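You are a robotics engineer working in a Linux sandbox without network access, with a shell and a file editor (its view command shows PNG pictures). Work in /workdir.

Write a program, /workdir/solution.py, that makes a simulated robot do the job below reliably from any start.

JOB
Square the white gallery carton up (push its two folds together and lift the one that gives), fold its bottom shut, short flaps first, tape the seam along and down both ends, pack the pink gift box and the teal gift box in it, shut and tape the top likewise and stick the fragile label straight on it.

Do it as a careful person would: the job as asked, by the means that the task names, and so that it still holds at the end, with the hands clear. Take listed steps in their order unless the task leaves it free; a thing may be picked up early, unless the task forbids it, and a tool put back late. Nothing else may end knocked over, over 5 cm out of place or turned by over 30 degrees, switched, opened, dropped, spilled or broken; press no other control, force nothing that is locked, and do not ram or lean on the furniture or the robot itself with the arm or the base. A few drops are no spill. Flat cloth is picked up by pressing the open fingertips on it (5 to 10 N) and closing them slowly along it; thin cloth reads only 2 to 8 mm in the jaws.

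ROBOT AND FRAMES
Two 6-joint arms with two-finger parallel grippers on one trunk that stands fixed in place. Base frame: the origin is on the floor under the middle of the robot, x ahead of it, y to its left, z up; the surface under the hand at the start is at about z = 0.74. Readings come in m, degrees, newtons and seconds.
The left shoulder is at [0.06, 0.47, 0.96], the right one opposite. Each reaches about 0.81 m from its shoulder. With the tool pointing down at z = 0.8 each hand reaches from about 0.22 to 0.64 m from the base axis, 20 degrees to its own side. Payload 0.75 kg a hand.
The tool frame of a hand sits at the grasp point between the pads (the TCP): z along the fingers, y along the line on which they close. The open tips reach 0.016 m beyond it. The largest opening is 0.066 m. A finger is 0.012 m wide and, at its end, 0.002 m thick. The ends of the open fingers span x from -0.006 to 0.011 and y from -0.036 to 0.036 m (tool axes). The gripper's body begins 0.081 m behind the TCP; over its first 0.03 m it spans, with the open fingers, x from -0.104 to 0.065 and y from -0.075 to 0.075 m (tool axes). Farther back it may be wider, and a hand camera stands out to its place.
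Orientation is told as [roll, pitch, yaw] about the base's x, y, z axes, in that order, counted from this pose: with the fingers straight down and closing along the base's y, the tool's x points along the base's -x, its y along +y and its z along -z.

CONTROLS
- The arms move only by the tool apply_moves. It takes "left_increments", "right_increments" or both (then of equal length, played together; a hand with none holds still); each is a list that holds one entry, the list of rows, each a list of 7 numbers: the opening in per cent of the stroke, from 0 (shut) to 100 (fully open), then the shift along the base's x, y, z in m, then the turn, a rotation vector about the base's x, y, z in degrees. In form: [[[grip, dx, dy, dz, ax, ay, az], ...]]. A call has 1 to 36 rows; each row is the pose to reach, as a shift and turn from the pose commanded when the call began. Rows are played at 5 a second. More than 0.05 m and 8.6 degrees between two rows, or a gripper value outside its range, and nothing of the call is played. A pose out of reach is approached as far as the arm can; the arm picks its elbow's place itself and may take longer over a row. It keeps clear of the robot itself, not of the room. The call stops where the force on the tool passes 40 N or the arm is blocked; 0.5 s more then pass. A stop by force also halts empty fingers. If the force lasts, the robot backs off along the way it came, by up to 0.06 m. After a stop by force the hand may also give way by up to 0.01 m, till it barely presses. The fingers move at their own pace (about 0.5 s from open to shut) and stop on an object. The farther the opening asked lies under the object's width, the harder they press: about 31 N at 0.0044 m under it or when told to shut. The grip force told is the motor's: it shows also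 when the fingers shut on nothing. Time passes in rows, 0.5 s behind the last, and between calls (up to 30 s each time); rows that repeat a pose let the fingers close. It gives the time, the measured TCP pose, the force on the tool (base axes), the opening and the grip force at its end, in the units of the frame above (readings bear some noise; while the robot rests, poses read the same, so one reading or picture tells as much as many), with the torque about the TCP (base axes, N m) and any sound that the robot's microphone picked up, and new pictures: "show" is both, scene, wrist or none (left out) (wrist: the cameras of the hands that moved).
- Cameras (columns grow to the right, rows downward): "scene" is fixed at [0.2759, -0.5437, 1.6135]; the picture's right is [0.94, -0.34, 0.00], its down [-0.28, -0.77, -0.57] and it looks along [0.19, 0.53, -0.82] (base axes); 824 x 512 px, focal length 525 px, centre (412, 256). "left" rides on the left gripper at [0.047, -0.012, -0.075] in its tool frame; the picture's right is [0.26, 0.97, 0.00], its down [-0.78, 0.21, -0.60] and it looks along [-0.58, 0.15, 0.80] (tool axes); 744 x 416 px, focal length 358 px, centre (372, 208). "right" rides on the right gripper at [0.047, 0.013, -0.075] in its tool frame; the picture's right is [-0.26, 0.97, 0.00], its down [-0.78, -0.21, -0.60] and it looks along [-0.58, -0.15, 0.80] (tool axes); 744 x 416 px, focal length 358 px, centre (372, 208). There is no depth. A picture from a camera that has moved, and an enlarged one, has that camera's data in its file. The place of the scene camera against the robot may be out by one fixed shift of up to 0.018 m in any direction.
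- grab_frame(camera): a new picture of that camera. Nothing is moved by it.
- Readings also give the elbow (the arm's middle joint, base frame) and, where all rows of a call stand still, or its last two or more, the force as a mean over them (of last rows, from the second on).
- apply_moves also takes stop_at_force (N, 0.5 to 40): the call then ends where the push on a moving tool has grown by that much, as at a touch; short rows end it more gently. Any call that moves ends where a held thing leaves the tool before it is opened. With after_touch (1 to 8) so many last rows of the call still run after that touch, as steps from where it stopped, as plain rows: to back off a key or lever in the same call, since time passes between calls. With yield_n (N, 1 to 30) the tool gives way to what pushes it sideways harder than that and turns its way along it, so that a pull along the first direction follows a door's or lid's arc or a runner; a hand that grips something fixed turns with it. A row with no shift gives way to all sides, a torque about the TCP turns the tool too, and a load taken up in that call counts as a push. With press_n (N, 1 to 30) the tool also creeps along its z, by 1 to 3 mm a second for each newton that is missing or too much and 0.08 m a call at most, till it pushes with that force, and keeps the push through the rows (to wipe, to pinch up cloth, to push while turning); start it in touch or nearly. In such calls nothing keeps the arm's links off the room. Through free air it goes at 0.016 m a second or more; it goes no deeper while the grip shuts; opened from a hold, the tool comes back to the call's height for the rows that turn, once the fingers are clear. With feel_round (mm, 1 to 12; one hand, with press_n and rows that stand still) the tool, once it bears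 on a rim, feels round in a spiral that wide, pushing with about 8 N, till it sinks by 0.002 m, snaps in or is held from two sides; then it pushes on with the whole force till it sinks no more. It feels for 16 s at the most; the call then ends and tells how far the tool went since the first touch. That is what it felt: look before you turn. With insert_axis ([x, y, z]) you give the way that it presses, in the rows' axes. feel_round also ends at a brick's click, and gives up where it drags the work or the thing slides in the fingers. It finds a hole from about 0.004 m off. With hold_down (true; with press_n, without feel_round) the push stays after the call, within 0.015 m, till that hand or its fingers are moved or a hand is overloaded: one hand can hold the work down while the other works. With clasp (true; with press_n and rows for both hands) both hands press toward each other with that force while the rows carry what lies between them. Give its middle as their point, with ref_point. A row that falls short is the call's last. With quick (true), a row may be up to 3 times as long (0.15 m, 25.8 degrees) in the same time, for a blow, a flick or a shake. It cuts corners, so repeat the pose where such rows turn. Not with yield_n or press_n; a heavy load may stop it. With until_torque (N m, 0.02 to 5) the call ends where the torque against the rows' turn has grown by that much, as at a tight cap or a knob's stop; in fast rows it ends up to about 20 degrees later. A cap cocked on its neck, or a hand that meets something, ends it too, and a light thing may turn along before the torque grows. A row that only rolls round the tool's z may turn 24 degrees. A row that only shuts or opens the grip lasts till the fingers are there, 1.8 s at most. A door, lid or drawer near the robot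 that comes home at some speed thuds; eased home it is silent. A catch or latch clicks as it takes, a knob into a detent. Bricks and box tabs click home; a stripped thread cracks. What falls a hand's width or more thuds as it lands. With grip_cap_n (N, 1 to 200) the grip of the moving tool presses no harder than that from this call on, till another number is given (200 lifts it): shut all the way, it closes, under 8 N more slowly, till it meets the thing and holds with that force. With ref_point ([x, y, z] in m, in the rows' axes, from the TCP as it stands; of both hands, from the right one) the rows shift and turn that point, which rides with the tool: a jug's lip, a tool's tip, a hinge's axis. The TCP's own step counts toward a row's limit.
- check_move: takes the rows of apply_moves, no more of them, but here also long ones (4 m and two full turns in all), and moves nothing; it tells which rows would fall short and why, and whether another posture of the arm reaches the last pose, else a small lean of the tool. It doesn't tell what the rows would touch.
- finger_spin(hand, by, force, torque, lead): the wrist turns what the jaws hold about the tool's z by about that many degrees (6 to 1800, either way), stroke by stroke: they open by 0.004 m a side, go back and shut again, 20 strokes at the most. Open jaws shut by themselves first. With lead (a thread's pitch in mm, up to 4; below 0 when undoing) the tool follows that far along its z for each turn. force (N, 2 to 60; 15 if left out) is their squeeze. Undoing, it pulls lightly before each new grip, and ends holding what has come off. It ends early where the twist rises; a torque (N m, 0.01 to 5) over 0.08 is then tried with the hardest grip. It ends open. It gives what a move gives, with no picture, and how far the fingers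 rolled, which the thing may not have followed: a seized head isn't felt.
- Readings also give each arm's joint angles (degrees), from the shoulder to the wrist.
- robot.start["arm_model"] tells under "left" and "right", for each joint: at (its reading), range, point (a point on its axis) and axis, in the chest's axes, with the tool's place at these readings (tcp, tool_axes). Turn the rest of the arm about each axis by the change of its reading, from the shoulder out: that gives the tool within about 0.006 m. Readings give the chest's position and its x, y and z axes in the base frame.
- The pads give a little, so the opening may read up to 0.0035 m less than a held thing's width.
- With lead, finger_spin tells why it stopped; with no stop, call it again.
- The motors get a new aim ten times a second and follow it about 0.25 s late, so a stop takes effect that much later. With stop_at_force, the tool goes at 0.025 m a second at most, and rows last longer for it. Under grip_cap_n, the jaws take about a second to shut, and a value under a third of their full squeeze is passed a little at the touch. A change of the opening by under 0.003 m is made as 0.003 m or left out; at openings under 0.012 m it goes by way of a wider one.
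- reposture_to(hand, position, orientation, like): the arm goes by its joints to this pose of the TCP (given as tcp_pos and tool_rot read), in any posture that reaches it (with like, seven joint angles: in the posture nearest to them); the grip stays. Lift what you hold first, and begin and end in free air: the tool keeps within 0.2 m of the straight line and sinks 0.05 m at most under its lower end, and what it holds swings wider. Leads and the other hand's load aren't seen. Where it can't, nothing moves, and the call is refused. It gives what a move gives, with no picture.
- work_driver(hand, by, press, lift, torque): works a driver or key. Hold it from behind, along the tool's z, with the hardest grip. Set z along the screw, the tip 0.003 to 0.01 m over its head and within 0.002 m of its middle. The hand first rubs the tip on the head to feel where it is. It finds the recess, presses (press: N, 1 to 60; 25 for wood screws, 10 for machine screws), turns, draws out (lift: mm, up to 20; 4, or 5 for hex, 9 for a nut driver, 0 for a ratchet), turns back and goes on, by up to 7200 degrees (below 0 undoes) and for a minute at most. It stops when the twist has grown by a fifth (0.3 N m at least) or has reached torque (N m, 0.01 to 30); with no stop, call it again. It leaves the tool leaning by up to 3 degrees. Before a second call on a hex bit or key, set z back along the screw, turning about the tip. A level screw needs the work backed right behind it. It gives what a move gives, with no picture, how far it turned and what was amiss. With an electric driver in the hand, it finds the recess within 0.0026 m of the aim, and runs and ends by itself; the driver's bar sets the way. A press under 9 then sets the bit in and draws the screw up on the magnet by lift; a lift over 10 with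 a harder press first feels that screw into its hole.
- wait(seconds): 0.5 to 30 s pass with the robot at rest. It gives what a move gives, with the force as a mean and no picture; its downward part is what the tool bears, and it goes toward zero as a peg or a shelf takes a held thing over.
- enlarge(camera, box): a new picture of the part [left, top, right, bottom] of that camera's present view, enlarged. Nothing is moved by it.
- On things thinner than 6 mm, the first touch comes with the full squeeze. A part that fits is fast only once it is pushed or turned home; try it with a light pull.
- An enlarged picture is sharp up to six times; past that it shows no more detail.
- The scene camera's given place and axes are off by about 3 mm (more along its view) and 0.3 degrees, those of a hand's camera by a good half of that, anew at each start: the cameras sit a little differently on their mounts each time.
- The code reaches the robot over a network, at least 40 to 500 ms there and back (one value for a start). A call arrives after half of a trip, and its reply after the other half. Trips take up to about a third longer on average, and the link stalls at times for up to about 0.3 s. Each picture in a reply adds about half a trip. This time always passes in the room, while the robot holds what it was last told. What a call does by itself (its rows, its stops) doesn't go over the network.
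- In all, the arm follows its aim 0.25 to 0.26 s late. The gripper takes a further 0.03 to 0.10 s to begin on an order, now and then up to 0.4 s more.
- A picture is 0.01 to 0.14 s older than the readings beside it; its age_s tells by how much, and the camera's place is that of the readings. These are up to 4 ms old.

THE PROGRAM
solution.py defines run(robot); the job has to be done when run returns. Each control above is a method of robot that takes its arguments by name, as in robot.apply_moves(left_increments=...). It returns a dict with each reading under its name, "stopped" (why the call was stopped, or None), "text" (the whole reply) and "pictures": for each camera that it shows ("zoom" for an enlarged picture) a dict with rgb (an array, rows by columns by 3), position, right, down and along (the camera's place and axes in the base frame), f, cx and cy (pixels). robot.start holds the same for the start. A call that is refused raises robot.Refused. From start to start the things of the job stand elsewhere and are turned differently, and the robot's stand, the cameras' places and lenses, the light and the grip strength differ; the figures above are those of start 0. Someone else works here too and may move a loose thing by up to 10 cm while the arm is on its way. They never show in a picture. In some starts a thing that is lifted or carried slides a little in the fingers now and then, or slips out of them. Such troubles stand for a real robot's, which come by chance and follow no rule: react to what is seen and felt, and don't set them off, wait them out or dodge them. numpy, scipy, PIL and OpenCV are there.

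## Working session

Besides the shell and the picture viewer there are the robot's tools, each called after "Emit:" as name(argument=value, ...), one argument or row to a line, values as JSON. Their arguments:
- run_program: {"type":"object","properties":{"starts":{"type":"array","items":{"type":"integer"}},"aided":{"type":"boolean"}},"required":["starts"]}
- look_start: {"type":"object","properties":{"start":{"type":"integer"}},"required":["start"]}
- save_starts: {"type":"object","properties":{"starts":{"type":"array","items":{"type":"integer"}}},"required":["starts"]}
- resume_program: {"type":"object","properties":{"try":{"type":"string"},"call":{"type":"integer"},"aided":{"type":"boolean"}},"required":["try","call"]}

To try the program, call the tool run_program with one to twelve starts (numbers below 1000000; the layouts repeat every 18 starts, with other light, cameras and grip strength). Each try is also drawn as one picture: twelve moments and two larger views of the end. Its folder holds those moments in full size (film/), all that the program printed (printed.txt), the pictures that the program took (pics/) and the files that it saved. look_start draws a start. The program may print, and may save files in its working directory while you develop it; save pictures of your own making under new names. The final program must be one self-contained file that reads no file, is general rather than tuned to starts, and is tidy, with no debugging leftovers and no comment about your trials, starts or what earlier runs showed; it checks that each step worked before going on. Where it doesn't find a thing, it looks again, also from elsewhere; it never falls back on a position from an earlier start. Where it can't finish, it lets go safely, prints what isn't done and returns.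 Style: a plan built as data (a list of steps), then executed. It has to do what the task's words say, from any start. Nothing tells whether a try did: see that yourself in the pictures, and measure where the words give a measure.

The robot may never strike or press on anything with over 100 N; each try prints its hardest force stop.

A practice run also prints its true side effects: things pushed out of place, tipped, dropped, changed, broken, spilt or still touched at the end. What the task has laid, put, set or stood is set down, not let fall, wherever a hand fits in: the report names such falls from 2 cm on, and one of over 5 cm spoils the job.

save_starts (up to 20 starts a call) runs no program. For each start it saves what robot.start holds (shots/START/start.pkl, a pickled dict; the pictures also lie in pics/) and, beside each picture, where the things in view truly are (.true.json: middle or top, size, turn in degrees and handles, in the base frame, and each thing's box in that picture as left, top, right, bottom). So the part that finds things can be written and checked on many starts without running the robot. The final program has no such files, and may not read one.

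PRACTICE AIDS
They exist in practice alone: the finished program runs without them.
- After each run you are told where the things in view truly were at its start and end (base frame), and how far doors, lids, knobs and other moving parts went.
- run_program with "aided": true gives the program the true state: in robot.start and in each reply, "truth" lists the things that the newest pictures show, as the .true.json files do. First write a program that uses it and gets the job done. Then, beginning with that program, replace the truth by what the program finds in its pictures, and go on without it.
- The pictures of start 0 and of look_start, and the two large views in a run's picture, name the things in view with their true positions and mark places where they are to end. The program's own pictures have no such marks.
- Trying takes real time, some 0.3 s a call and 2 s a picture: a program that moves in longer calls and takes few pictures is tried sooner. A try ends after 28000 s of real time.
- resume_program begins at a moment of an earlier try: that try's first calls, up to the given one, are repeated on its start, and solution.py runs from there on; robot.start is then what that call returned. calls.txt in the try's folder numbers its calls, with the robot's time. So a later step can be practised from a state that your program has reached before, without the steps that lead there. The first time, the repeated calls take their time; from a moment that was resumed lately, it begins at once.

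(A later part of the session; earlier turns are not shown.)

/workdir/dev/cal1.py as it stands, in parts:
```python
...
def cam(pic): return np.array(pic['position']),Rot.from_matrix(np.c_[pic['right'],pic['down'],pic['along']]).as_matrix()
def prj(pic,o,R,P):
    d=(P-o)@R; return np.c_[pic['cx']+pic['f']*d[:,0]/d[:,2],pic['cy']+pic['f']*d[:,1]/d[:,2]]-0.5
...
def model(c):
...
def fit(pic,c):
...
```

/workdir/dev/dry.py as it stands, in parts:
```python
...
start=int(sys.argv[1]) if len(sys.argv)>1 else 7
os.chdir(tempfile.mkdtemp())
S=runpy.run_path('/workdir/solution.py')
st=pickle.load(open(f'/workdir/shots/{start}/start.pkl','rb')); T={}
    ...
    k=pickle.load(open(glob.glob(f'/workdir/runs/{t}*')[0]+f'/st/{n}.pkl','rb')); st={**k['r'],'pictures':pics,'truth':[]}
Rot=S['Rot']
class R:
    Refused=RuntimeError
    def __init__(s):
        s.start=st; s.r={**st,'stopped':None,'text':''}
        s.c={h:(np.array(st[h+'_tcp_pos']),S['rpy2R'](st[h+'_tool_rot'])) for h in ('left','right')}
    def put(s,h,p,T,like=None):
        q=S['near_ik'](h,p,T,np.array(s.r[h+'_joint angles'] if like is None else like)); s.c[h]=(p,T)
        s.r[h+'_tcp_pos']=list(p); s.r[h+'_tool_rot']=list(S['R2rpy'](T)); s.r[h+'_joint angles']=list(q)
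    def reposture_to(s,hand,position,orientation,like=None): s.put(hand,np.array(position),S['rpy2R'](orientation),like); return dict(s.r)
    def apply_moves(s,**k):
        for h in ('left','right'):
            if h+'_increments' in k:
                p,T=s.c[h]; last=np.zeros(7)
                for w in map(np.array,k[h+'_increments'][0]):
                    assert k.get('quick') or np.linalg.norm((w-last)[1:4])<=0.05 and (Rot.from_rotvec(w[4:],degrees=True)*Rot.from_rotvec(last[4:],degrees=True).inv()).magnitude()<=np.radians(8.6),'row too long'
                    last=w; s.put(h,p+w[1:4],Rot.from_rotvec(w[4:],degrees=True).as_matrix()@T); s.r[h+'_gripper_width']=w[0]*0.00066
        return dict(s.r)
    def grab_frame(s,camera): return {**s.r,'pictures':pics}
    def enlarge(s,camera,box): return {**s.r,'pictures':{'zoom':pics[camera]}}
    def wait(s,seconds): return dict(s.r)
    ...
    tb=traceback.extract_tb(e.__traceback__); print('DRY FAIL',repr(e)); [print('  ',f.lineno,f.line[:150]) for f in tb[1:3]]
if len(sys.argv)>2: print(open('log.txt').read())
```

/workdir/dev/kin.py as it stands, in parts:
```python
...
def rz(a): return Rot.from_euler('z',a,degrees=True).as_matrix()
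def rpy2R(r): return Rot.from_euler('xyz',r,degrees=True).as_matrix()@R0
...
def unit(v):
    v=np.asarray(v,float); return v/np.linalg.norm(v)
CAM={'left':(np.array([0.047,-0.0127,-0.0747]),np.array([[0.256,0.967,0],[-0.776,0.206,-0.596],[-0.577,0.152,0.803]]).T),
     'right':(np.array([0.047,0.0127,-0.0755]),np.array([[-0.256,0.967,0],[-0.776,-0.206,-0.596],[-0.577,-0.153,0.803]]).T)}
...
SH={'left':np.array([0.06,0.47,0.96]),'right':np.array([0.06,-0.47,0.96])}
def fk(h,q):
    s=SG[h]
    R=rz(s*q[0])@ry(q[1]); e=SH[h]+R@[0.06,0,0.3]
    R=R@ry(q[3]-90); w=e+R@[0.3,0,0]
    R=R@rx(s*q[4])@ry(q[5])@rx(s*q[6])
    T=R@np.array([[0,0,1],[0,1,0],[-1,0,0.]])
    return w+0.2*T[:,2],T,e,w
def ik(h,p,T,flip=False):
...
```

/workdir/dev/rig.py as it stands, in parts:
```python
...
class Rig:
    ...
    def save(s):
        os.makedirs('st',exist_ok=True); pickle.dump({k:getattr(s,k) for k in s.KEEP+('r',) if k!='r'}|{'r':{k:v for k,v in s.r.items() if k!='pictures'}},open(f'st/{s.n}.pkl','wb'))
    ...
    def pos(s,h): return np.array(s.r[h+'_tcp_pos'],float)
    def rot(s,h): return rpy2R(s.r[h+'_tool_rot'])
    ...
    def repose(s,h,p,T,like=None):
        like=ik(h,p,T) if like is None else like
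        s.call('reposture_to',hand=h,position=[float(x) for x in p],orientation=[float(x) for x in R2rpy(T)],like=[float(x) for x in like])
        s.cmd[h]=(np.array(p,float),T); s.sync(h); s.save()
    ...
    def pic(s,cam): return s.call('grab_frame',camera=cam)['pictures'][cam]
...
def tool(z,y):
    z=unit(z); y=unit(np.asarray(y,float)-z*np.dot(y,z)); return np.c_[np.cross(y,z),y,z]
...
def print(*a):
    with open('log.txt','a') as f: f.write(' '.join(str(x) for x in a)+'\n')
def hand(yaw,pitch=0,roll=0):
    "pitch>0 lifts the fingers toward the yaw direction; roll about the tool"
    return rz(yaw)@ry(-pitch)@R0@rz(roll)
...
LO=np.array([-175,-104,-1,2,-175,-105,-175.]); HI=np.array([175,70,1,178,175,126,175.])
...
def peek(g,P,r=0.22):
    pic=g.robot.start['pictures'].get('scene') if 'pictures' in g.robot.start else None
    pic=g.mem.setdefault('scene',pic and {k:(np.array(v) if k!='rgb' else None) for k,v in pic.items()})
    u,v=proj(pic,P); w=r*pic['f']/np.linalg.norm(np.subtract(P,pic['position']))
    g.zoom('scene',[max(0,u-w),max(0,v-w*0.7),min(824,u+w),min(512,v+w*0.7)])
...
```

```bash
cd /workdir; cat > dev/cal2.py <<'E'
exec(open('/workdir/dev/cal1.py').read().split("if __name__")[0])
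J=[0,1,3,4,5,6]
def torque(h,q):
    "gravity torque per joint, point masses"
    def U(q):
        p,T,e,w=fk(h,q); return 0.8*(e[2]+SH[h][2])/2+0.75*(e[2]+w[2])/2+0.1*w[2]+0.75*(p-0.11*T[:,2]-0.01*T[:,0])[2]
    return np.array([(U(q+0.01*np.eye(7)[j])-U(q-0.01*np.eye(7)[j]))/np.radians(0.02)*9.81 for j in J])
def true_cam(h,d,x,mode):
    q=d['q'].copy(); q[J]+=x[:6]
    if 'g' in mode: q[J]-=np.r_[0,x[12:17]]*d['tau']
    if 'b' in mode: q[J]-=x[17:23]*d['dir']
    p,T=fk(h,q)[:2]; p0,T0=fk(h,d['q'])[:2]
    o,R=cam(d['pic']); o=T0.T@(o-p0); R=T0.T@R
    if 'o' in mode: p=p+x[23:26]/1000
    return p+T@(o+x[6:9]/1000),T@Rot.from_rotvec(x[9:12],degrees=True).as_matrix()@R
for s in (6,7,2):
    D=pickle.load(open(f'/workdir/runs/020_start{s}/fit.pkl','rb'))
    for h in ('left','right'):
        V=[d for d in D if d['cam']==h]; last=None
        for d in V:
            d['q']=ik(h,np.array(d['r'][h+'_tcp_pos']),rpy2R(d['r'][h+'_tool_rot'])); d['tau']=torque(h,d['q'])
            d['dir']=np.zeros(6) if last is None else np.sign(d['q']-last)[J]; last=d['q']
        V=[d for d in V if np.abs(d['fit']['x'][3:]).max()<0.03]
        for mode in ('','o','g','go','b','gb','gbo'):
            def f(x):
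                r=[((prj(d['pic'],*true_cam(h,d,x,mode),d['fit']['P'])-d['fit']['tgt'])*d['fit']['n']).sum(1) for d in V]
                return np.r_[np.concatenate(r),x[:6]/5,x[6:9]/2,x[9:12]/0.2,x[12:23]/2,x[23:]/10]
            r=least_squares(f,np.zeros(26),loss='soft_l1',f_scale=0.5); e=np.abs(r.fun[:-26]); x=r.x.round(1)
            print(s,h[0],f'{mode:3} med {np.median(e):.2f} p90 {np.percentile(e,90):.2f}',x[:6],x[6:9],x[9:12],r.x[12:17].round(2) if 'g' in mode else '',r.x[17:23].round(2) if 'b' in mode else '',x[23:] if 'o' in mode else '')
E
python3 dev/cal2.py
```

```text
6 l     med 0.42 p90 1.00 [ 1.5 -0.  -0.3 -3.4 -0.8  0.9] [-0.5 -1.6  1.7] [0.3 0.3 0. ]   
6 l o   med 0.39 p90 0.80 [ 0.9  0.1 -0.3 -3.4 -0.8  0.5] [-0.3  0.4  0.8] [ 0.5  0.3 -0. ]   [-5.8 -4.4 -0.1]
6 l g   med 0.37 p90 0.90 [ 1.4 -0.   1.2 -3.3 -0.7  0.8] [-0.3 -1.5  2.1] [0.4 0.3 0. ] [ 0.   -0.45  0.36  0.49  1.58]  
6 l go  med 0.34 p90 0.79 [ 1.  -0.2  1.1 -3.4 -0.9  0.5] [0.2 0.2 3.4] [ 0.5  0.1 -0. ] [ 0.03 -0.34  0.68  0.71  0.1 ]  [-5.  -4.2  2.8]
6 l b   med 0.38 p90 0.96 [ 1.5 -0.1 -0.3 -3.3 -0.7  0.9] [-0.8 -1.6  2. ] [0.4 0.3 0. ]  [-0.02 -0.03 -0.1   0.03 -0.1  -0.04] 
6 l gb  med 0.31 p90 0.87 [ 1.4  0.3  1.3 -3.3 -0.7  0.8] [-0.4 -1.6  1.6] [0.4 0.3 0. ] [-0.03 -0.48  0.06  0.38  0.22] [-0.02 -0.03 -0.03  0.02 -0.04 -0.07] 
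6 l gbo med 0.33 p90 0.74 [ 1.  -0.1  1.1 -3.3 -0.8  0.5] [0.2 0.3 2.6] [ 0.5  0.1 -0. ] [ 0.01 -0.33  0.49  0.5  -1.01] [-0.02 -0.02 -0.05  0.   -0.06 -0.05] [-4.6 -4.5  2.3]
6 r     med 0.30 p90 0.73 [-0.8  0.  -0.2  2.5 -0.   0.5] [ 0.3 -1.3 -0.6] [-0.   0.2  0. ]   
6 r o   med 0.29 p90 0.71 [-0.9 -0.  -0.2  2.5 -0.2  0.5] [-0.2 -0.8 -0.1] [0.1 0.3 0. ]   [-0.9 -0.6 -0. ]
6 r g   med 0.29 p90 0.63 [-0.8 -0.8  0.2  2.4 -0.2  0.6] [-0.1 -1.   0.8] [-0.   0.3  0. ] [ 0.06 -0.    0.32  0.22 -0.08]  
6 r go  med 0.30 p90 0.63 [-0.9 -0.8  0.2  2.4 -0.2  0.5] [-0.3 -1.1  1. ] [0.  0.3 0. ] [ 0.05 -0.    0.36  0.29  0.1 ]  [-1.   0.7 -0.4]
6 r b   med 0.29 p90 0.68 [-0.9 -0.1 -0.   2.5 -0.1  0.5] [ 0.4 -1.  -0.2] [0.  0.2 0. ]  [-0.01 -0.03  0.01  0.01  0.   -0.01] 
6 r gb  med 0.30 p90 0.62 [-0.8 -0.7  0.4  2.5 -0.1  0.5] [-0.  -1.   1.2] [0.  0.3 0. ] [ 0.04 -0.09  0.35  0.35 -0.22] [-0.01 -0.02  0.01  0.    0.01 -0.01] 
6 r gbo med 0.30 p90 0.61 [-0.9 -0.7  0.4  2.4 -0.1  0.5] [-0.1 -1.1  1.2] [0.  0.3 0. ] [ 0.04 -0.08  0.37  0.33 -0.04] [-0.01 -0.02  0.01  0.    0.01 -0.01] [-0.5  0.5 -0.4]
7 l     med 0.55 p90 1.42 [ 0.   0.6 -0.7 -2.2  2.3  2.6] [-5.6  1.2 -1.4] [ 0.2  0.3 -0. ]   
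7 l o   med 0.30 p90 0.94 [ 0.2  0.3 -0.7 -2.1  3.   2.6] [-2.7  0.2 -3.5] [ 0.1  0.  -0. ]   [ 5.4 -2.9 -4.6]
7 l g   med 0.35 p90 0.99 [-0.1  1.7  0.7 -2.   2.6  2.4] [-3.6  0.8 -1.8] [ 0.1  0.1 -0. ] [-0.06 -0.63 -0.35  0.89 -9.24]  
7 l go  med 0.29 p90 0.82 [ 0.2  0.8  1.1 -2.   2.9  2.6] [-2.1 -0.  -2.4] [ 0.  -0.1 -0. ] [-0.01 -0.56  0.05  0.27 -3.09]  [ 5.7 -1.7 -1.2]
7 l b   med 0.49 p90 1.41 [ 0.   0.7 -0.8 -2.3  2.4  2.5] [-4.9  0.7 -0.3] [ 0.1  0.2 -0. ]  [-0.01 -0.01  0.01 -0.07  0.07  0.08] 
7 l gb  med 0.37 p90 0.97 [-0.1  1.7  0.6 -2.   2.6  2.4] [-3.5  0.5 -1.6] [ 0.1  0.1 -0. ] [-0.06 -0.59 -0.33  0.89 -9.1 ] [ 0.   -0.01 -0.01 -0.02 -0.   -0.02] 
7 l gbo med 0.29 p90 0.76 [ 0.3  0.7  1.7 -2.   2.9  2.7] [-2.2 -0.1 -1.4] [ 0.  -0.1  0. ] [-0.01 -0.68  0.35  0.43 -2.89] [-0.02 -0.01 -0.   -0.03 -0.02 -0.05] [ 6.3 -1.8 -0.6]
7 r     med 0.42 p90 1.22 [ 0.1 -0.3  0.3 -1.7  0.9 -1.7] [-2.5  3.   2. ] [ 0.6  0.4 -0. ]   
7 r o   med 0.29 p90 0.68 [ 0.6  0.1  0.2 -1.5  1.3 -1.4] [-1.   0.2  0.7] [ 0.   0.2 -0. ]   [6.4 0.1 0.7]
7 r g   med 0.42 p90 1.02 [ 0.   1.1 -0.7 -1.6  1.3 -1.9] [-2.   1.3  1.1] [ 0.3  0.4 -0. ] [-0.11  0.06 -0.31  0.41 -2.34]  
7 r go  med 0.24 p90 0.63 [ 0.7  1.   0.6 -1.5  1.5 -1.3] [-1.   0.1  2.3] [-0.   0.1 -0. ] [-0.07 -0.25  0.27  0.68 -4.34]  [ 6.3 -0.9  3.9]
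7 r b   med 0.34 p90 0.86 [ 0.2 -0.1 -0.1 -1.8  1.2 -1.7] [-3.5  1.6  2.4] [ 0.4  0.5 -0. ]  [ 0.06  0.02 -0.06  0.05  0.01  0.05] 
7 r gb  med 0.33 p90 0.81 [ 0.1  0.5 -1.3 -1.7  1.1 -1.8] [-3.1  1.1  0.1] [ 0.4  0.5 -0. ] [-0.04  0.29 -0.65 -0.48  2.29] [ 0.08  0.01 -0.05  0.08 -0.    0.03] 
7 r gbo med 0.23 p90 0.55 [ 0.6  1.3  0.4 -1.5  1.3 -1.4] [-1.1  0.1  2.2] [ 0.   0.2 -0. ] [-0.08 -0.21 -0.06  0.84 -2.57] [ 0.03  0.02  0.02  0.05 -0.02  0.01] [ 5.7 -1.6  5.6]
2 l     med 0.23 p90 0.72 [ 0.2  0.2 -0.2 -0.5  0.  -4.9] [-1.7 -1.   1.8] [ 0.2 -0.   0. ]   
2 l o   med 0.22 p90 0.72 [ 0.1  0.2 -0.2 -0.5 -0.  -4.9] [-2.1 -0.8  2.6] [0.2 0.  0. ]   [-1.2  0.2  0.4]
2 l g   med 0.22 p90 0.71 [ 0.2  0.1 -0.3 -0.5  0.1 -4.8] [-1.7 -0.9  2.1] [ 0.2 -0.   0. ] [ 0.    0.04 -0.02 -0.15  3.17]  
2 l go  med 0.22 p90 0.73 [ 0.2  0.  -0.3 -0.5  0.1 -4.9] [-1.8 -0.7  1.7] [0.2 0.  0. ] [ 0.01  0.04 -0.09 -0.19  3.01]  [-0.5 -0.5 -1.2]
2 l b   med 0.23 p90 0.69 [ 0.2  0.2 -0.2 -0.5 -0.  -4.9] [-1.6 -1.   1.6] [ 0.2 -0.   0. ]  [ 0.02  0.01 -0.    0.01 -0.02 -0.01] 
2 l gb  med 0.23 p90 0.69 [ 0.2  0.2 -0.5 -0.5 -0.  -4.9] [-1.5 -1.   1.4] [0.2 0.  0. ] [ 0.    0.07 -0.21 -0.14  2.65] [ 0.03  0.01 -0.01  0.05 -0.02 -0.01] 
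2 l gbo med 0.23 p90 0.69 [ 0.1  0.2 -0.4 -0.5 -0.1 -4.9] [-1.4 -0.7  2.3] [ 0.2 -0.   0. ] [ 0.    0.06 -0.11  0.03  2.24] [ 0.03  0.01 -0.01  0.05 -0.03 -0.01] [-1.3 -0.7  0.9]
2 r     med 0.45 p90 1.24 [-0.   0.3 -0.4 -1.3  1.1  6.4] [2.3 2.3 2.2] [ 0.3 -0.   0. ]   
2 r o   med 0.27 p90 0.71 [ 0.1  0.4  0.2 -1.1  0.9  6.8] [ 2.2 -0.2 -0.1] [-0. -0.  0.]   [5.4 2.4 3.8]
2 r g   med 0.34 p90 1.09 [ 0.2  0.9  2.6 -1.4  1.3  6.7] [0.4 1.5 3.3] [0.3 0.1 0. ] [-0.04 -0.99 -0.05  2.66 -6.92]  
2 r go  med 0.26 p90 0.68 [ 0.1  0.1  1.8 -1.2  1.2  6.8] [ 1.4 -0.2  0.5] [-0.1  0.1  0. ] [ 0.02 -0.47  0.24  0.64 -2.33]  [5.  2.8 2.1]
2 r b   med 0.42 p90 1.14 [ 0.   0.5 -0.4 -1.4  0.9  6.6] [ 1.1  2.  -0.2] [0.4 0.1 0. ]  [ 0.05  0.02 -0.03 -0.02  0.01  0.02] 
2 r gb  med 0.35 p90 1.00 [ 0.2  0.8  2.  -1.4  1.2  6.8] [-0.   1.5  2.7] [0.3 0.1 0. ] [-0.04 -0.78 -0.32  2.64 -4.42] [ 0.02  0.01 -0.02  0.02 -0.01 -0.01] 
2 r gbo med 0.25 p90 0.67 [ 0.2  0.1  1.5 -1.2  1.1  6.8] [ 1.6 -0.   0.1] [-0.  0.  0.] [ 0.02 -0.39 -0.09  0.85 -1.2 ] [-0.    0.03  0.01  0.01 -0.02 -0.  ] [5.6 2.1 1.6]
```

```bash
cd /workdir
cat > dev/c2.py <<'E'
def run(robot):
    g=Rig(robot); pic=g.mem['scene']
    g.repose('left',np.array([0.33,0.42,1.05]),hand(-20,10))
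    P=np.array([0.42,-0.25,1.12]); d=unit(P-pic['position'])
    r=unit(np.cross(d,[0,0,1])); u=np.cross(r,d); out=[]
    z=unit(np.cross(d,[1,0.0,0])); z*=np.sign(z[1])
    for roll in (0,90,180):
        T=tool(z,d)@rz(roll); p=P+0.07*z
        for fl in (False,True):
            q=ik('right',p,T,fl)
            if (q>LO).all() and (q<HI).all(): break
        print(roll,q.round())
        g.repose('right',p,T,q); peek(g,P,0.2); out.append((g.pos('right'),g.rot('right')))
    pickle.dump(out,open('data.pkl','wb'))
E
DRY=6 dev/mk dev/c2.py; python3 dev/dry.py 6 v
```

```text
dry ok
dry ok
0 [ 16.  14.   0. 112. 121.  94. 131.]
90 [  16.   14.    0.  112.  121.   94. -139.]
180 [ 16.  14.   0. 112. 121.  94. -49.]
```

Emit:
run_program(
  starts=[6],
)

```text
start 6: the program crashed; ended at 2 s after 2 calls; force stops 0; side effects: none; picture: runs/021_start6/film.png
truly, at the start (base frame, m): white gallery carton middle [0.47, -0.02, 0.742], turned -90.0 degrees; pink gift box middle [0.379, 0.22, 0.757], turned -93.0 degrees; white gallery carton inside top [0.425, -0.02, 0.813], turned -90.0 degrees; teal gift box middle [0.473, 0.229, 0.757], turned -105.0 degrees; fragile label middle [0.585, 0.26, 0.815], turned -93.0 degrees; white gallery carton front bottom flap middle [0.384, -0.02, 0.742], turned to 0.0 degrees (shut 90.0, open 0.0); white gallery carton left bottom flap middle [0.388, 0.01, 0.748], turned to 0.0 degrees (shut 90.0, open 0.0); white gallery carton back bottom flap middle [0.384, -0.16, 0.751], turned to 0.0 degrees (shut 90.0, open 0.0); label feeder middle [0.611, 0.259, 0.777], turned -93.0 degrees; white gallery carton right bottom flap middle [0.388, -0.19, 0.744], turned to -0.0 degrees (shut 90.0, open 0.0);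 white gallery carton left wall middle [0.47, 0.01, 0.748], turned to 2.0 degrees (shut 90.0, open 0.0); white gallery carton back wall middle [0.47, -0.16, 0.751], turned to 178.0 degrees (shut 90.0, open 0.0); white gallery carton right wall middle [0.47, -0.19, 0.744], turned to 2.0 degrees (shut 90.0, open 0.0); white gallery carton left top flap middle [0.552, 0.01, 0.748], turned to 0.0 degrees (shut 90.0, open 0.0); white gallery carton front top flap middle [0.556, -0.02, 0.742], turned to 0.0 degrees (shut 90.0, open 0.0); white gallery carton back top flap middle [0.556, -0.16, 0.751], turned to 0.0 degrees (shut 90.0, open 0.0)
truly, at the end (base frame, m): white gallery carton middle [0.47, -0.02, 0.742], turned -90.0 degrees; pink gift box middle [0.379, 0.22, 0.757], turned -93.0 degrees; white gallery carton inside top [0.425, -0.02, 0.813], turned -90.0 degrees; teal gift box middle [0.473, 0.229, 0.757], turned -105.0 degrees; fragile label middle [0.585, 0.26, 0.815], turned -93.0 degrees; white gallery carton front bottom flap middle [0.384, -0.02, 0.742], turned to 0.0 degrees (shut 90.0, open 0.0); white gallery carton left bottom flap middle [0.388, 0.01, 0.748], turned to 0.0 degrees (shut 90.0, open 0.0); white gallery carton back bottom flap middle [0.384, -0.16, 0.751], turned to 0.0 degrees (shut 90.0, open 0.0); white gallery carton right bottom flap middle [0.388, -0.19, 0.744], turned to -0.0 degrees (shut 90.0, open 0.0); white gallery carton left wall middle [0.47, 0.01, 0.748], turned to 2.0 degrees (shut 90.0, open 0.0); white gallery carton back wall middle [0.47, -0.16, 0.751], turned to 178.0 degrees (shut 90.0, open 0.0); white gallery carton right wall middle [0.47, -0.19, 0.744], turned to 2.0 degrees (shut 90.0, open 0.0); label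 feeder middle [0.611, 0.259, 0.777], turned -93.0 degrees; white gallery carton left top flap middle [0.552, 0.01, 0.748], turned to 0.0 degrees (shut 90.0, open 0.0); white gallery carton front top flap middle [0.556, -0.02, 0.742], turned to 0.0 degrees (shut 90.0, open 0.0); white gallery carton back top flap middle [0.556, -0.16, 0.751], turned to 0.0 degrees (shut 90.0, open 0.0)
truly, parts that move: white gallery carton front bottom flap turns from 90 (shut) to 0 (open) degrees: 0 at the start, 0 to 0 on the way, 0 at the end; white gallery carton left bottom flap turns from 90 (shut) to 0 (open) degrees: 0 at the start, 0 to 0 on the way, 0 at the end; white gallery carton back bottom flap turns from 90 (shut) to 0 (open) degrees: 0 at the start, 0 to 0 on the way, 0 at the end; white gallery carton right bottom flap turns from 90 (shut) to 0 (open) degrees: -0 at the start, -0 to -0 on the way, -0 at the end; white gallery carton left wall turns from 90 (shut) to 0 (open) degrees: 2 at the start, 2 to 2 on the way, 2 at the end; white gallery carton back wall turns from 90 (shut) to 0 (open) degrees: 178 at the start, 178 to 178 on the way, 178 at the end; white gallery carton right wall turns from 90 (shut) to 0 (open) degrees: 2 at the start, 2 to 2 on the way, 2 at the end; white gallery carton left top flap turns from 90 (shut) to 0 (open) degrees: 0 at the start, 0 to 0 on the way, 0 at the end
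Traceback (most recent call last):
  File "solution.py", line 188, in run
    g.repose('right',p,T,q); peek(g,P,0.2); out.append((g.pos('right'),g.rot('right')))
    ~~~~~~~~^^^^^^^^^^^^^^^
  File "solution.py", line 76, in repose
    s.call('reposture_to',hand=h,position=[float(x) for x in p],orientation=[float(x) for x in R2rpy(T)],like=[float(x) for x in like])
    ~~~~~~^^^^^^^^^^^^^^^^^^^^^^^^^^^^^^^^^^^^^^^^^^^^^^^^^^^^^^^^^^^^^^^^^^^^^^^^^^^^^^^^^^^^^^^^^^^^^^^^^^^^^^^^^^^^^^^^^^^^^^^^^^^^^
  File "solution.py", line 67, in call
    r=getattr(s.robot,name)(**k); s.n+=1; s.note(r)
Refused: it found no way there; nothing moved
```

```bash
cd /workdir; cat > dev/cal3.py <<'E'
exec(open('/workdir/dev/cal2.py').read().split("for s in (6,7,2)")[0])
import json
from PIL import Image
D=pickle.load(open(f'/workdir/runs/020_start6/fit.pkl','rb')); h='left'
def prep(d):
    d['q']=ik(h,np.array(d['r'][h+'_tcp_pos']),rpy2R(d['r'][h+'_tool_rot'])); d['tau']=torque(h,d['q']); d['dir']=np.zeros(6); return d
V=[prep(d) for d in D if d['cam']==h]
pic=json.load(open('runs/019_start6/pics/011_left.json')); pic['rgb']=np.array(Image.open('runs/019_start6/pics/011_left.png').convert('RGB'))
t=prep(dict(pic=pic,r=pickle.load(open('runs/019_start6/st/9.pkl','rb'))['r'])); ims=[]
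for mode in ('','o','go'):
    def f(x):
        r=[((prj(d['pic'],*true_cam(h,d,x,mode),d['fit']['P'])-d['fit']['tgt'])*d['fit']['n']).sum(1) for d in V]
        return np.r_[np.concatenate(r),x[:6]/5,x[6:9]/2,x[9:12]/0.2,x[12:23]/2,x[23:]/10]
    x=least_squares(f,np.zeros(26),loss='soft_l1',f_scale=0.5).x
    o,R=true_cam(h,t,x,mode); T=R@CAM[h][1].T; print(mode,((o-T@CAM[h][0]-t['r'][h+'_tcp_pos'])*1000).round(1))
    p2={**pic,'position':o,'right':R[:,0],'down':R[:,1],'along':R[:,2]}
    F=fit(p2,[0.47,-0.02]); print('  refit shift',(F['x'][3:]*1000).round(1),np.degrees(F['x'][:3]).round(2),len(F['res']),np.median(abs(F['res'])))
    im=pic['rgb'].copy()
    for u in prj(pic,o,R,model([0.47,-0.02])[0]): cv2.circle(im,tuple(int(round(x)) for x in u),1,(255,0,0),-1)
    ims.append(im[:,150:600])
Image.fromarray(np.hstack(ims)).save('pics/m.png')
E
python3 dev/cal3.py
```

```text
 [ -7.  -13.8   5.5]
  refit shift [-0.9 -0.9  1.1] [-0.    0.27 -0.04] 119 0.13688563139171683
o [ -7.3 -15.2   6.6]
  refit shift [-0.6  1.  -0.4] [-0.34  0.11 -0.27] 119 0.13690765921083362
go [ -6.3 -13.9   5.9]
  refit shift [-1.9 -0.4 -0.1] [-0.33 -0.23 -0.17] 119 0.13672079105635565
```

View /workdir/pics/m.png

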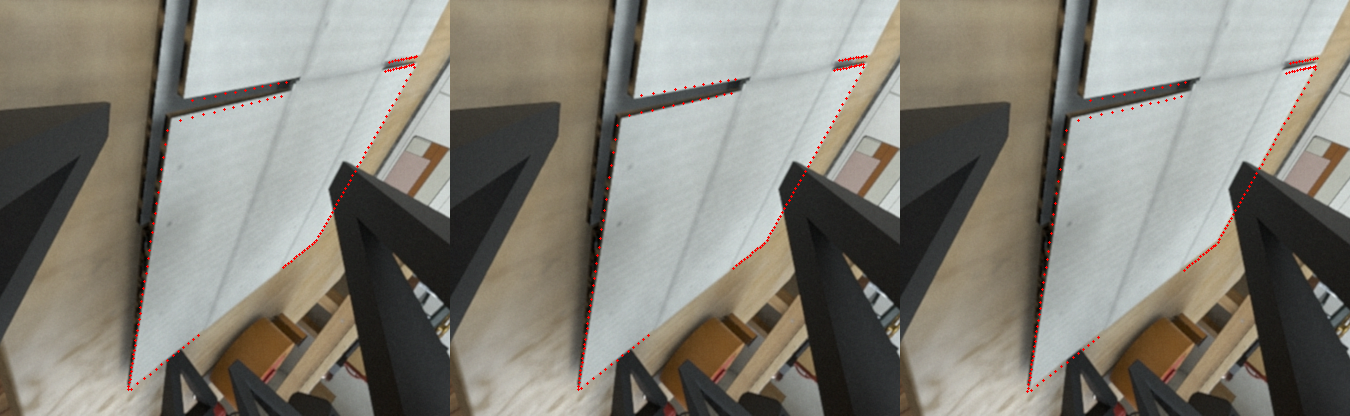

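```bash
mkdir -p /workdir/src; cd /workdir; cat > src/a_geom.py <<'E'
import re

import cv2
import numpy as np
from scipy.ndimage import map_coordinates
from scipy.optimize import least_squares
from scipy.spatial.transform import Rotation

# ---------------------------------------------------------------- geometry

X, Y, Z = np.eye(3)
DOWN = np.diag([-1.0, 1.0, -1.0])    # tool axes with the fingers straight down


class Trouble(Exception):
    """A step could not be done or did not work."""


def vec(*values):
    return np.array(values, float)


def unit(v):
    v = np.asarray(v, float)
    return v / np.linalg.norm(v, axis=-1, keepdims=True)


def about(axis, degrees):
    """Rotation matrices about a coordinate axis, for one angle or many."""
    a = np.radians(degrees)
    m = np.zeros(np.shape(a) + (3, 3))
    i, j = (axis + 1) % 3, (axis + 2) % 3
    m[..., axis, axis] = 1
    m[..., i, i] = m[..., j, j] = np.cos(a)
    m[..., j, i] = np.sin(a)
    m[..., i, j] = -np.sin(a)
    return m


def rx(degrees):
    return about(0, degrees)


def ry(degrees):
    return about(1, degrees)


def rz(degrees):
    return about(2, degrees)


def spin(rotvec):
    return Rotation.from_rotvec(rotvec, degrees=True).as_matrix()


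def rotvec(matrix):
    return Rotation.from_matrix(matrix).as_rotvec(degrees=True)


def angle_between(a, b):
    return np.linalg.norm(rotvec(b @ a.T))


def blend(a, b, t):
    return spin(t * rotvec(b @ a.T)) @ a


def wrap(degrees, period=360):
    return (degrees + period / 2) % period - period / 2


def cosd(degrees):
    return np.cos(np.radians(degrees))


def sind(degrees):
    return np.sin(np.radians(degrees))


def heading(v):
    return np.degrees(np.arctan2(v[1], v[0]))


def aimed(yaw, pitch=0.0, roll=0.0):
    """Tool axes with the fingers raised by pitch from straight down toward yaw."""
    return rz(yaw) @ ry(-pitch) @ DOWN @ rz(roll)


def tool_axes(along, closing):
    """Tool axes from the way the fingers point and the line on which they close."""
    z = unit(along)
    y = unit(closing - z * np.dot(closing, z))
    return np.column_stack([np.cross(y, z), y, z])


class Frame:
    """A place and axes; calling it maps its own coordinates to the parent's."""

    def __init__(self, p, R=np.eye(3)):
        self.p, self.R = np.array(p, float), np.array(R, float)

    def __call__(self, *point):
        return self.p + np.asarray(point[0] if len(point) == 1 else point, float) @ self.R.T

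    def __matmul__(self, other):
        return Frame(self(other.p), self.R @ other.R)

    def __add__(self, shift):
        return Frame(self.p + shift, self.R)

    def __sub__(self, shift):
        return Frame(self.p - shift, self.R)

    def local(self, points):
        return (np.asarray(points, float) - self.p) @ self.R

    def inverse(self):
        return Frame(-self.p @ self.R, self.R.T)

    def turned(self, R, pivot):
        return Frame(pivot + R @ (self.p - pivot), R @ self.R)

    def toward(self, other, t):
        return Frame(self.p + (other.p - self.p) * t, blend(self.R, other.R, t))


def placed(point, R, tool_point):
    """The tool frame with axes R that has its own tool_point at point."""
    return Frame(point - R @ tool_point, R)


E
cat > src/b_arm.py <<'E'
# -------------------------------------------------------------------- arms

HANDS = ('left', 'right')
STROKE = 0.066
JOINT_LOW = vec(-170, -100, 4, -172, 8, -172)
JOINT_HIGH = vec(170, 68, 172, 172, 123, 172)
JOINT_FRICTION = vec(0.22, 1.0, 0.5, 0.28, 0.3, 0.28)    # degrees of lag either way
UPPER_ARM, FOREARM, HAND_LENGTH = vec(0.06, 0, 0.3), 0.3, 0.2
FLANGE = np.array([[0, 0, 1], [0, 1, 0], [-1, 0, 0.0]])
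TIP = vec(0.005, 0, 0.017)    # the middle of the shut fingers' end, in tool axes


def fingertip(side, opening=STROKE):
    """The end of the finger on the tool's +y (side 1) or -y (side -1) side."""
    return TIP + Y * side * opening / 2


def joint_sag(q):
    return vec(0, 0.5 + 1.35 * sind(q[1] + 11.3), 0.35, 0, 0, 0)


class Arm:
    """Kinematics of one arm, as read (nominal) and as it truly stands."""

    def __init__(self, name):
        self.name = name
        self.side = 1 if name == 'left' else -1
        self.shoulder = vec(0.06, 0.47 * self.side, 0.96)
        self.errors = np.zeros(15)    # joint offsets, shoulder shift (mm), camera shift (mm) and turn

    def chain(self, q):
        """Elbow, wrist, TCP and tool axes for one row of joint angles or many."""
        q, s = np.asarray(q, float), -self.side
        R = rz(s * q[..., 0]) @ ry(q[..., 1])
        elbow = self.shoulder + R @ UPPER_ARM
        R = R @ ry(q[..., 2] - 90)
        wrist = elbow + FOREARM * R[..., 0]
        R = R @ rx(s * q[..., 3]) @ ry(q[..., 4]) @ rx(s * q[..., 5]) @ FLANGE
        return elbow, wrist, wrist + HAND_LENGTH * R[..., 2], R

    def nominal(self, q):
        return Frame(*self.chain(q)[2:])

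    def pose(self, q, errors=None):
        e = self.errors if errors is None else errors
        return self.nominal(q + e[:6]) + e[6:9] / 1000

    def solve_nominal(self, p, R):
        """Joint angles for one tool pose or many; NaN where it is too far."""
        s = -self.side
        w = p - HAND_LENGTH * R[..., 2] - self.shoulder
        a, b, d = np.linalg.norm(UPPER_ARM), FOREARM, np.linalg.norm(w, axis=-1)
        bend = np.degrees(np.arctan2(UPPER_ARM[0], UPPER_ARM[2]))
        with np.errstate(invalid='ignore'):
            at_shoulder = np.degrees(np.arccos((a * a + d * d - b * b) / (2 * a * d)))
            at_elbow = np.degrees(np.arccos((a * a + b * b - d * d) / (2 * a * b)))
        waist = np.degrees(np.arctan2(w[..., 1], w[..., 0]))
        lean = np.degrees(np.arctan2(np.hypot(w[..., 0], w[..., 1]), w[..., 2])) - at_shoulder - bend
        elbow = 180 - at_elbow + bend
        M = np.swapaxes(rz(waist) @ ry(lean + elbow - 90), -1, -2) @ R @ FLANGE.T
        return np.stack([s * waist, lean, elbow,
                         s * np.degrees(np.arctan2(M[..., 1, 0], -M[..., 2, 0])),
                         np.degrees(np.arccos(np.clip(M[..., 0, 0], -1, 1))),
                         s * np.degrees(np.arctan2(M[..., 0, 1], M[..., 0, 2]))], -1)

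    def solve(self, p, R):
        """Joint readings that truly put the tool at one pose or many."""
        return self.solve_nominal(p - self.errors[6:9] / 1000, R) - self.errors[:6]

    def joints(self, frames):
        """Joint readings along a path of tool frames; raises Trouble if the arm cannot follow it."""
        q = self.solve(np.array([f.p for f in frames]), np.array([f.R for f in frames]))
        if not within_limits(q).all():
            i = int(np.argmin(within_limits(q)))
            raise Trouble(f'the {self.name} hand cannot reach {frames[i].p.round(3)} (joints {q[i].round()})')
        if len(q) > 1 and np.abs(np.diff(q, axis=0)).max() > 150:
            raise Trouble(f'the {self.name} wrist would have to turn past its stop')
        return q


def within_limits(q, margin=0):
    return ((q >= JOINT_LOW + margin) & (q <= JOINT_HIGH - margin)).all(-1)


E
cat > src/d_rig.py <<'E'
# ------------------------------------------------------------------ motion

class Rig:
    """Moves the hands to true poses, leading each joint by its sag and friction."""

    def __init__(self, robot):
        self.robot, self.reading = robot, dict(robot.start)
        self.arms = {h: Arm(h) for h in HANDS}
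        self.goal = {h: self.q(h) for h in HANDS}         # joint readings aimed at
        self.command = {h: None for h in HANDS}           # what the robot was last told
        self.lead = {h: np.zeros(6) for h in HANDS}
        self.trim = {h: np.zeros(3) for h in HANDS}
        self.opening = {h: STROKE for h in HANDS}

    def call(self, name, **arguments):
        try:
            reply = getattr(self.robot, name)(**arguments)
        except self.robot.Refused as refusal:
            raise Trouble(f'{name} was refused: {refusal}')
        self.reading.update(reply)
        return reply

    def read_pose(self, h):
        R = Rotation.from_euler('xyz', self.reading[h + '_tool_rot'], degrees=True).as_matrix()
        return Frame(self.reading[h + '_tcp_pos'], R @ DOWN)

    def q(self, h):
        """The joint readings, refined by the tool pose, which is told more finely."""
        coarse = np.delete(np.array(self.reading[h + '_joint angles'], float), 2)
        pose = self.read_pose(h)
        fine = self.arms[h].solve_nominal(pose.p, pose.R)
        return fine if np.abs(fine - coarse).max() < 1 else coarse

    def pose(self, h):
        return self.arms[h].pose(self.q(h))

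    def aim(self, h):
        return self.arms[h].pose(self.goal[h])

    def force(self, h):
        return np.array(self.reading[h + '_ft_force'], float)

    def width(self, h):
        return self.reading[h + '_gripper_width']

    def repose(self, h, q):
        """Goes to joint angles by an absolute order, after which the command is known exactly."""
        pose = self.arms[h].nominal(q)
        rpy = Rotation.from_matrix(pose.R @ DOWN).as_euler('xyz', degrees=True)
        self.call('reposture_to', hand=h, position=pose.p.tolist(), orientation=rpy.tolist(),
                  like=np.insert(q, 2, 0).tolist())
        self.command[h], self.goal[h], self.trim[h] = pose, self.q(h), np.zeros(3)
        self.lead[h] = np.clip(q - self.goal[h], -3, 3)

    def play(self, tracks, hold=0, **options):
        """Plays {hand: (rows of joint angles, openings)}; returns the reason of a stop, or None."""
        rows = {}
        for h, (joints, openings) in tracks.items():
            q, lead, rows[h] = self.goal[h], self.lead[h], []
            for after, opening in zip(joints, openings):
                step, q = after - q, after
                lead = lead + (np.sign(step) * JOINT_FRICTION - joint_sag(q) - lead) * (1 - np.exp(-np.abs(step) / 0.25))
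                rows[h].append((self.arms[h].nominal(q + lead) + self.trim[h], opening, q, lead))
            rows[h] += rows[h][-1:] * hold
        count = len(next(iter(rows.values())))
        for part in np.array_split(np.arange(count), -(-count // 36)):
            increments = {
                h + '_increments': [[[float(np.clip(100 * rows[h][i][1] / STROKE, 0, 100)),
                                      *(rows[h][i][0].p - self.command[h].p).tolist(),
                                      *rotvec(rows[h][i][0].R @ self.command[h].R.T).tolist()] for i in part]]
                for h in rows}
            stopped = self.call('apply_moves', **increments, **options)['stopped']
            if stopped:
                found = re.search(r'row (\d+)', stopped)
                last = part[min(int(found.group(1)), len(part)) - 1] if found else part[0]
                for h in rows:
                    self.opening[h], self.goal[h] = rows[h][last][1], self.q(h)
                    self.lead[h], self.trim[h] = -joint_sag(self.goal[h]), np.zeros(3)
                    self.command[h] = self.arms[h].nominal(self.goal[h] + self.lead[h])
                return stopped
            for h in rows:
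                self.command[h], self.opening[h], self.goal[h], self.lead[h] = rows[h][part[-1]]
        return None

    def move(self, step=0.03, turn=5.5, hold=0, options=None, **paths):
        """Moves one hand or both along straight pieces. A waypoint is a Frame,
        an opening, or both as a pair; the hands reach their n-th waypoints together."""
        paths = {h: w if isinstance(w, list) else [w] for h, w in paths.items()}
        now = {h: (self.aim(h), self.opening[h]) for h in paths}
        frames, openings = {h: [now[h][0]] for h in paths}, {h: [] for h in paths}
        for i in range(max(map(len, paths.values()))):
            then = {}
            for h, path in paths.items():
                w = path[min(i, len(path) - 1)]
                then[h] = w if isinstance(w, tuple) else (w, now[h][1]) if isinstance(w, Frame) else (now[h][0], w)
            n = max(1, *(int(np.ceil(max(np.linalg.norm(then[h][0].p - now[h][0].p) / step,
                                         angle_between(now[h][0].R, then[h][0].R) / turn) - 1e-6)) for h in paths))
            for h in paths:
                for t in np.arange(1, n + 1) / n:
                    frames[h].append(now[h][0].toward(then[h][0], t))
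                    openings[h].append(now[h][1] + (then[h][1] - now[h][1]) * t)
            now = then
        tracks = {h: (self.arms[h].joints(frames[h][1:]), openings[h]) for h in paths}
        return self.play(tracks, hold, **(options or {}))

    def sweep(self, h, corners, opening=None):
        """Follows straight pieces in joint space."""
        arm, rows, q = self.arms[h], [], self.goal[h]
        for corner in corners:
            line = q + (corner - q) * np.linspace(0, 1, 41)[:, None]
            _, _, p, R = arm.chain(line)
            cost = np.max([np.linalg.norm(np.diff(p, axis=0), axis=1) / 0.034,
                           np.linalg.norm(rotvec(R[1:] @ R[:-1].transpose(0, 2, 1)), axis=1) / 6.0,
                           np.abs(np.diff(line, axis=0)).max(1) / 8.0], axis=0) + 1e-9
            total = np.r_[0, np.cumsum(cost)]
            n = int(np.ceil(total[-1]))
            rows += [q + (corner - q) * np.interp(total[-1] * (k + 1) / n, total, np.linspace(0, 1, 41))
                     for k in range(n)]
            q = corner
        return self.play({h: (rows, [self.opening[h] if opening is None else opening] * len(rows))})

    def settle(self, *hands, within=0.001, axes=(1, 1, 1), tries=3):
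        """Removes what is left of the tracking error, in free air."""
        for _ in range(tries):
            misses = {h: (self.aim(h).p - self.pose(h).p) * axes for h in hands}
            misses = {h: m for h, m in misses.items() if np.abs(m).max() > within}
            if not misses:
                return
            tracks = {}
            for h, miss in misses.items():
                tracks[h] = [self.goal[h]], [self.opening[h]]
                self.goal[h] = self.arms[h].joints([self.aim(h) - miss])[0]
                self.trim[h] = self.trim[h] + 0.5 * miss
            self.play(tracks)


E
cat > dev/devrig.py <<'E'
import os, glob, pickle, builtins
def print(*a):
    with open('log.txt','a') as f: f.write(' '.join(str(x) for x in a)+'\n')
np.set_printoptions(suppress=True,linewidth=200)
class _P(pickle.Pickler):
    def reducer_override(s,o):
        if isinstance(o,type) and o.__name__ in globals() and globals()[o.__name__] is o and o.__module__ not in('builtins',) and not o.__module__.startswith(('numpy','scipy')): return eval,(f'__import__("builtins")._G["{o.__name__}"]',)
        return NotImplemented
builtins._G=globals()
class Dev(Rig):
    def __init__(s,robot):
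        s.arms={h:Arm(h) for h in HANDS}
        super().__init__(robot); s.n=0; s.truth={}; s.mem={}
        s.scene0={k:v for k,v in robot.start.get('pictures',{}).get('scene',{}).items() if k!='rgb'}
        s.resumed=os.path.exists('/workdir/dev/resume.txt')
        if s.resumed:
            t,n=open('/workdir/dev/resume.txt').read().split()
            s.__dict__.update(pickle.load(open(glob.glob(f'/workdir/runs/{t}*')[0]+f'/st/{n}.pkl','rb'))); s.n=int(n); s.resumed=True
        s.note(robot.start)
    def note(s,r):
        for t in r.get('truth') or []: s.truth[t['name'].replace('white gallery ','')]=t
    def save(s):
        os.makedirs('st',exist_ok=True); d={k:v for k,v in s.__dict__.items() if k!='robot'}; d['reading']={k:v for k,v in s.reading.items() if k!='pictures'}
        with open(f'st/{s.n}.pkl','wb') as f: _P(f).dump(d)
    def call(s,name,**k):
        s.save(); r=super().call(name,**k); s.n+=1; s.note(r)
        extra=[l for l in r.get('text','').split('\n') if l and not l.startswith(('time','left_','right_','chest','left joints','right joints','stopped in','stops so far'))]
        if extra and name not in('grab_frame','enlarge'): print('TEXT',s.n,extra)
        if r.get('stopped'): print('STOP',s.n,r['stopped'][:110])
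        return r
    def pic(s,c): return s.call('grab_frame',camera=c)['pictures'][c]
    def zoom(s,c,box): return s.call('enlarge',camera=c,box=[int(b) for b in box])['pictures']['zoom']
    def peek(s,P,r=0.22):
        p=s.scene0; d=np.subtract(P,p['position']); z=d@p['along']; u,v=p['cx']+p['f']*(d@p['right'])/z,p['cy']+p['f']*(d@p['down'])/z; w=r*p['f']/z
        return s.zoom('scene',[max(0,u-w),max(0,v-w*0.7),min(824,u+w),min(512,v+w*0.7)])
    def st(s,*hs):
        for h in hs or HANDS:
            print(f"[{s.n}] t={s.reading['time']:.0f} {h[0]} p{s.pose(h).p.round(4)} e{((s.pose(h).p-s.aim(h).p)*1000).round().astype(int)} a{angle_between(s.pose(h).R,s.aim(h).R):.1f} F{s.force(h)} w{s.width(h)} g{s.reading[h+'_gripper_force']}")
    def th(s): return s.truth['carton left wall']['now']
    def cs(s,tag=''):
        t=s.truth; c=t.get('carton',{})
        f=lambda e:' '.join(f"{w[0].upper()}{t[k]['now']:.0f}" for w in ('left','right','front','back') for k in [f'carton {w} {e} flap'] if k in t)
        print(f'[{s.n}]{tag}',c.get('centre'),c.get('yaw'),c.get('tilt'),'th',s.th() if 'carton left wall' in t else '?','bot',f('bottom'),'top',f('top'))
    def known(s,start):
        for h in HANDS: s.arms[h].errors=np.array(CAL[start][h],float)
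    def go(s,h,F,opening=None): return s.sweep(h,s.arms[h].joints([F]),opening)
CAL={6:{'left':[0.9,0.1,-0.3,-3.4,-0.8,0.5,-5.8,-4.4,-0.1,-0.3,0.4,0.8,0.5,0.3,0],'right':[-0.9,0,-0.2,2.5,-0.2,0.5,-0.9,-0.6,0,-0.2,-0.8,-0.1,0.1,0.3,0]},
     7:{'left':[0.2,0.3,-0.7,-2.1,3.0,2.6,5.4,-2.9,-4.6,-2.7,0.2,-3.5,0.1,0,0],'right':[0.6,0.1,0.2,-1.5,1.3,-1.4,6.4,0.1,0.7,-1,0.2,0.7,0,0.2,0]},
     2:{'left':[0.1,0.2,-0.2,-0.5,0,-4.9,-1.2,0.2,0.4,-2.1,-0.8,2.6,0.2,0,0],'right':[0.1,0.4,0.2,-1.1,0.9,6.8,5.4,2.4,3.8,2.2,-0.2,-0.1,0,0,0]}}
def run(robot):
    g=Dev(robot)
    try: experiment(g)
    except Trouble as e:
        import traceback; print('TROUBLE',e,[f.lineno-EXP0 for f in traceback.extract_tb(e.__traceback__) if f.name=='experiment'])
    g.save(); print('end call',g.n)
E
python3 - <<'E'
s=open('/workdir/src/d_rig.py').read()
open('/workdir/src/d_rig.py','w').write(s)
s=open('/workdir/dev/dry.py').read()
s=s.replace("S=runpy.run_path('/workdir/solution.py')","S={'__name__':'sol'}; exec(compile(open('/workdir/solution.py').read(),'/workdir/solution.py','exec'),S)\nK={}; exec(open('/workdir/dev/kin.py').read()+open('/workdir/dev/rig.py').read(),K)")
s=s.replace("S['Rot']","K['Rot']").replace("S['rpy2R']","K['rpy2R']").replace("S['near_ik']","K['near_ik']").replace("S['R2rpy']","K['R2rpy']").replace("k['r']","k['reading']")
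s=s.replace("Refused=RuntimeError","Refused=MemoryError")
s=s.replace("if len(sys.argv)>2: print(open('log.txt').read())","L=open('log.txt').read() if os.path.exists('log.txt') else ''\nprint(L if len(sys.argv)>2 else ''.join(l+'\\n' for l in L.split('\\n') if l.startswith(('TROUBLE','DRY'))),end='')")
s=s.replace("        s.c={h:","        s.c={h:").replace("    def put(","        if 'k' in globals(): s.c={h:(k['command'][h].p,k['command'][h].R) for h in s.c}\n    def put(")
open('/workdir/dev/dry.py','w').write(s)
E
cat > dev/mk <<'E'
#!/bin/bash
# mk file [try call]
cd /workdir; cat src/[a-y]_*.py dev/devrig.py > solution.py; echo "EXP0=$(( $(wc -l < solution.py) + 1 ))" >> solution.py; cat $1 >> solution.py
if [ -n "$2" ]; then echo "$2 $3" > dev/resume.txt; else rm -f dev/resume.txt; fi
python3 dev/dry.py ${DRY:-6} $V
E
cat > dev/c2.py <<'E'
def experiment(g):
    g.known(6); pic=g.scene0
    g.repose('left',g.arms['left'].joints([Frame([0.33,0.42,1.05],aimed(-20,10))])[0])
    g.repose('right',g.arms['right'].joints([Frame([0.35,-0.3,1.08],aimed(20,10))])[0])
    P=np.array([0.42,-0.2,1.12]); d=unit(P-pic['position'])
    z=unit(np.cross(d,[1,0.0,0])); z*=np.sign(z[1]); out=[]
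    for roll in (180,90,270):
        T=tool_axes(z,d)@rz(roll); g.go('right',Frame(P+0.07*z,T)); g.st('right'); print(g.q('right').round())
        g.peek(P,0.2); out.append((g.pose('right').p,g.pose('right').R))
    pickle.dump(out,open('data.pkl','wb'))
E
V=v dev/mk dev/c2.py
```

```text
dry ok
[3] t=0 r p[ 0.4204 -0.143   1.1587] e[ 0 -2  2] a0.6 F[ 0.3 -0.2  0.2] w0.066 g0.0
[ 25.  18. 108. 127.  92. -53.]
[5] t=0 r p[ 0.4204 -0.143   1.1587] e[ 0 -2  2] a0.6 F[ 0.3 -0.2  0.2] w0.066 g0.0
[  25.   18.  108.  127.   92. -143.]
[7] t=0 r p[ 0.4204 -0.143   1.1587] e[ 0 -2  2] a0.5 F[ 0.3 -0.2  0.2] w0.066 g0.0
[ 25.  18. 108. 127.  92.  38.]
end call 8
```

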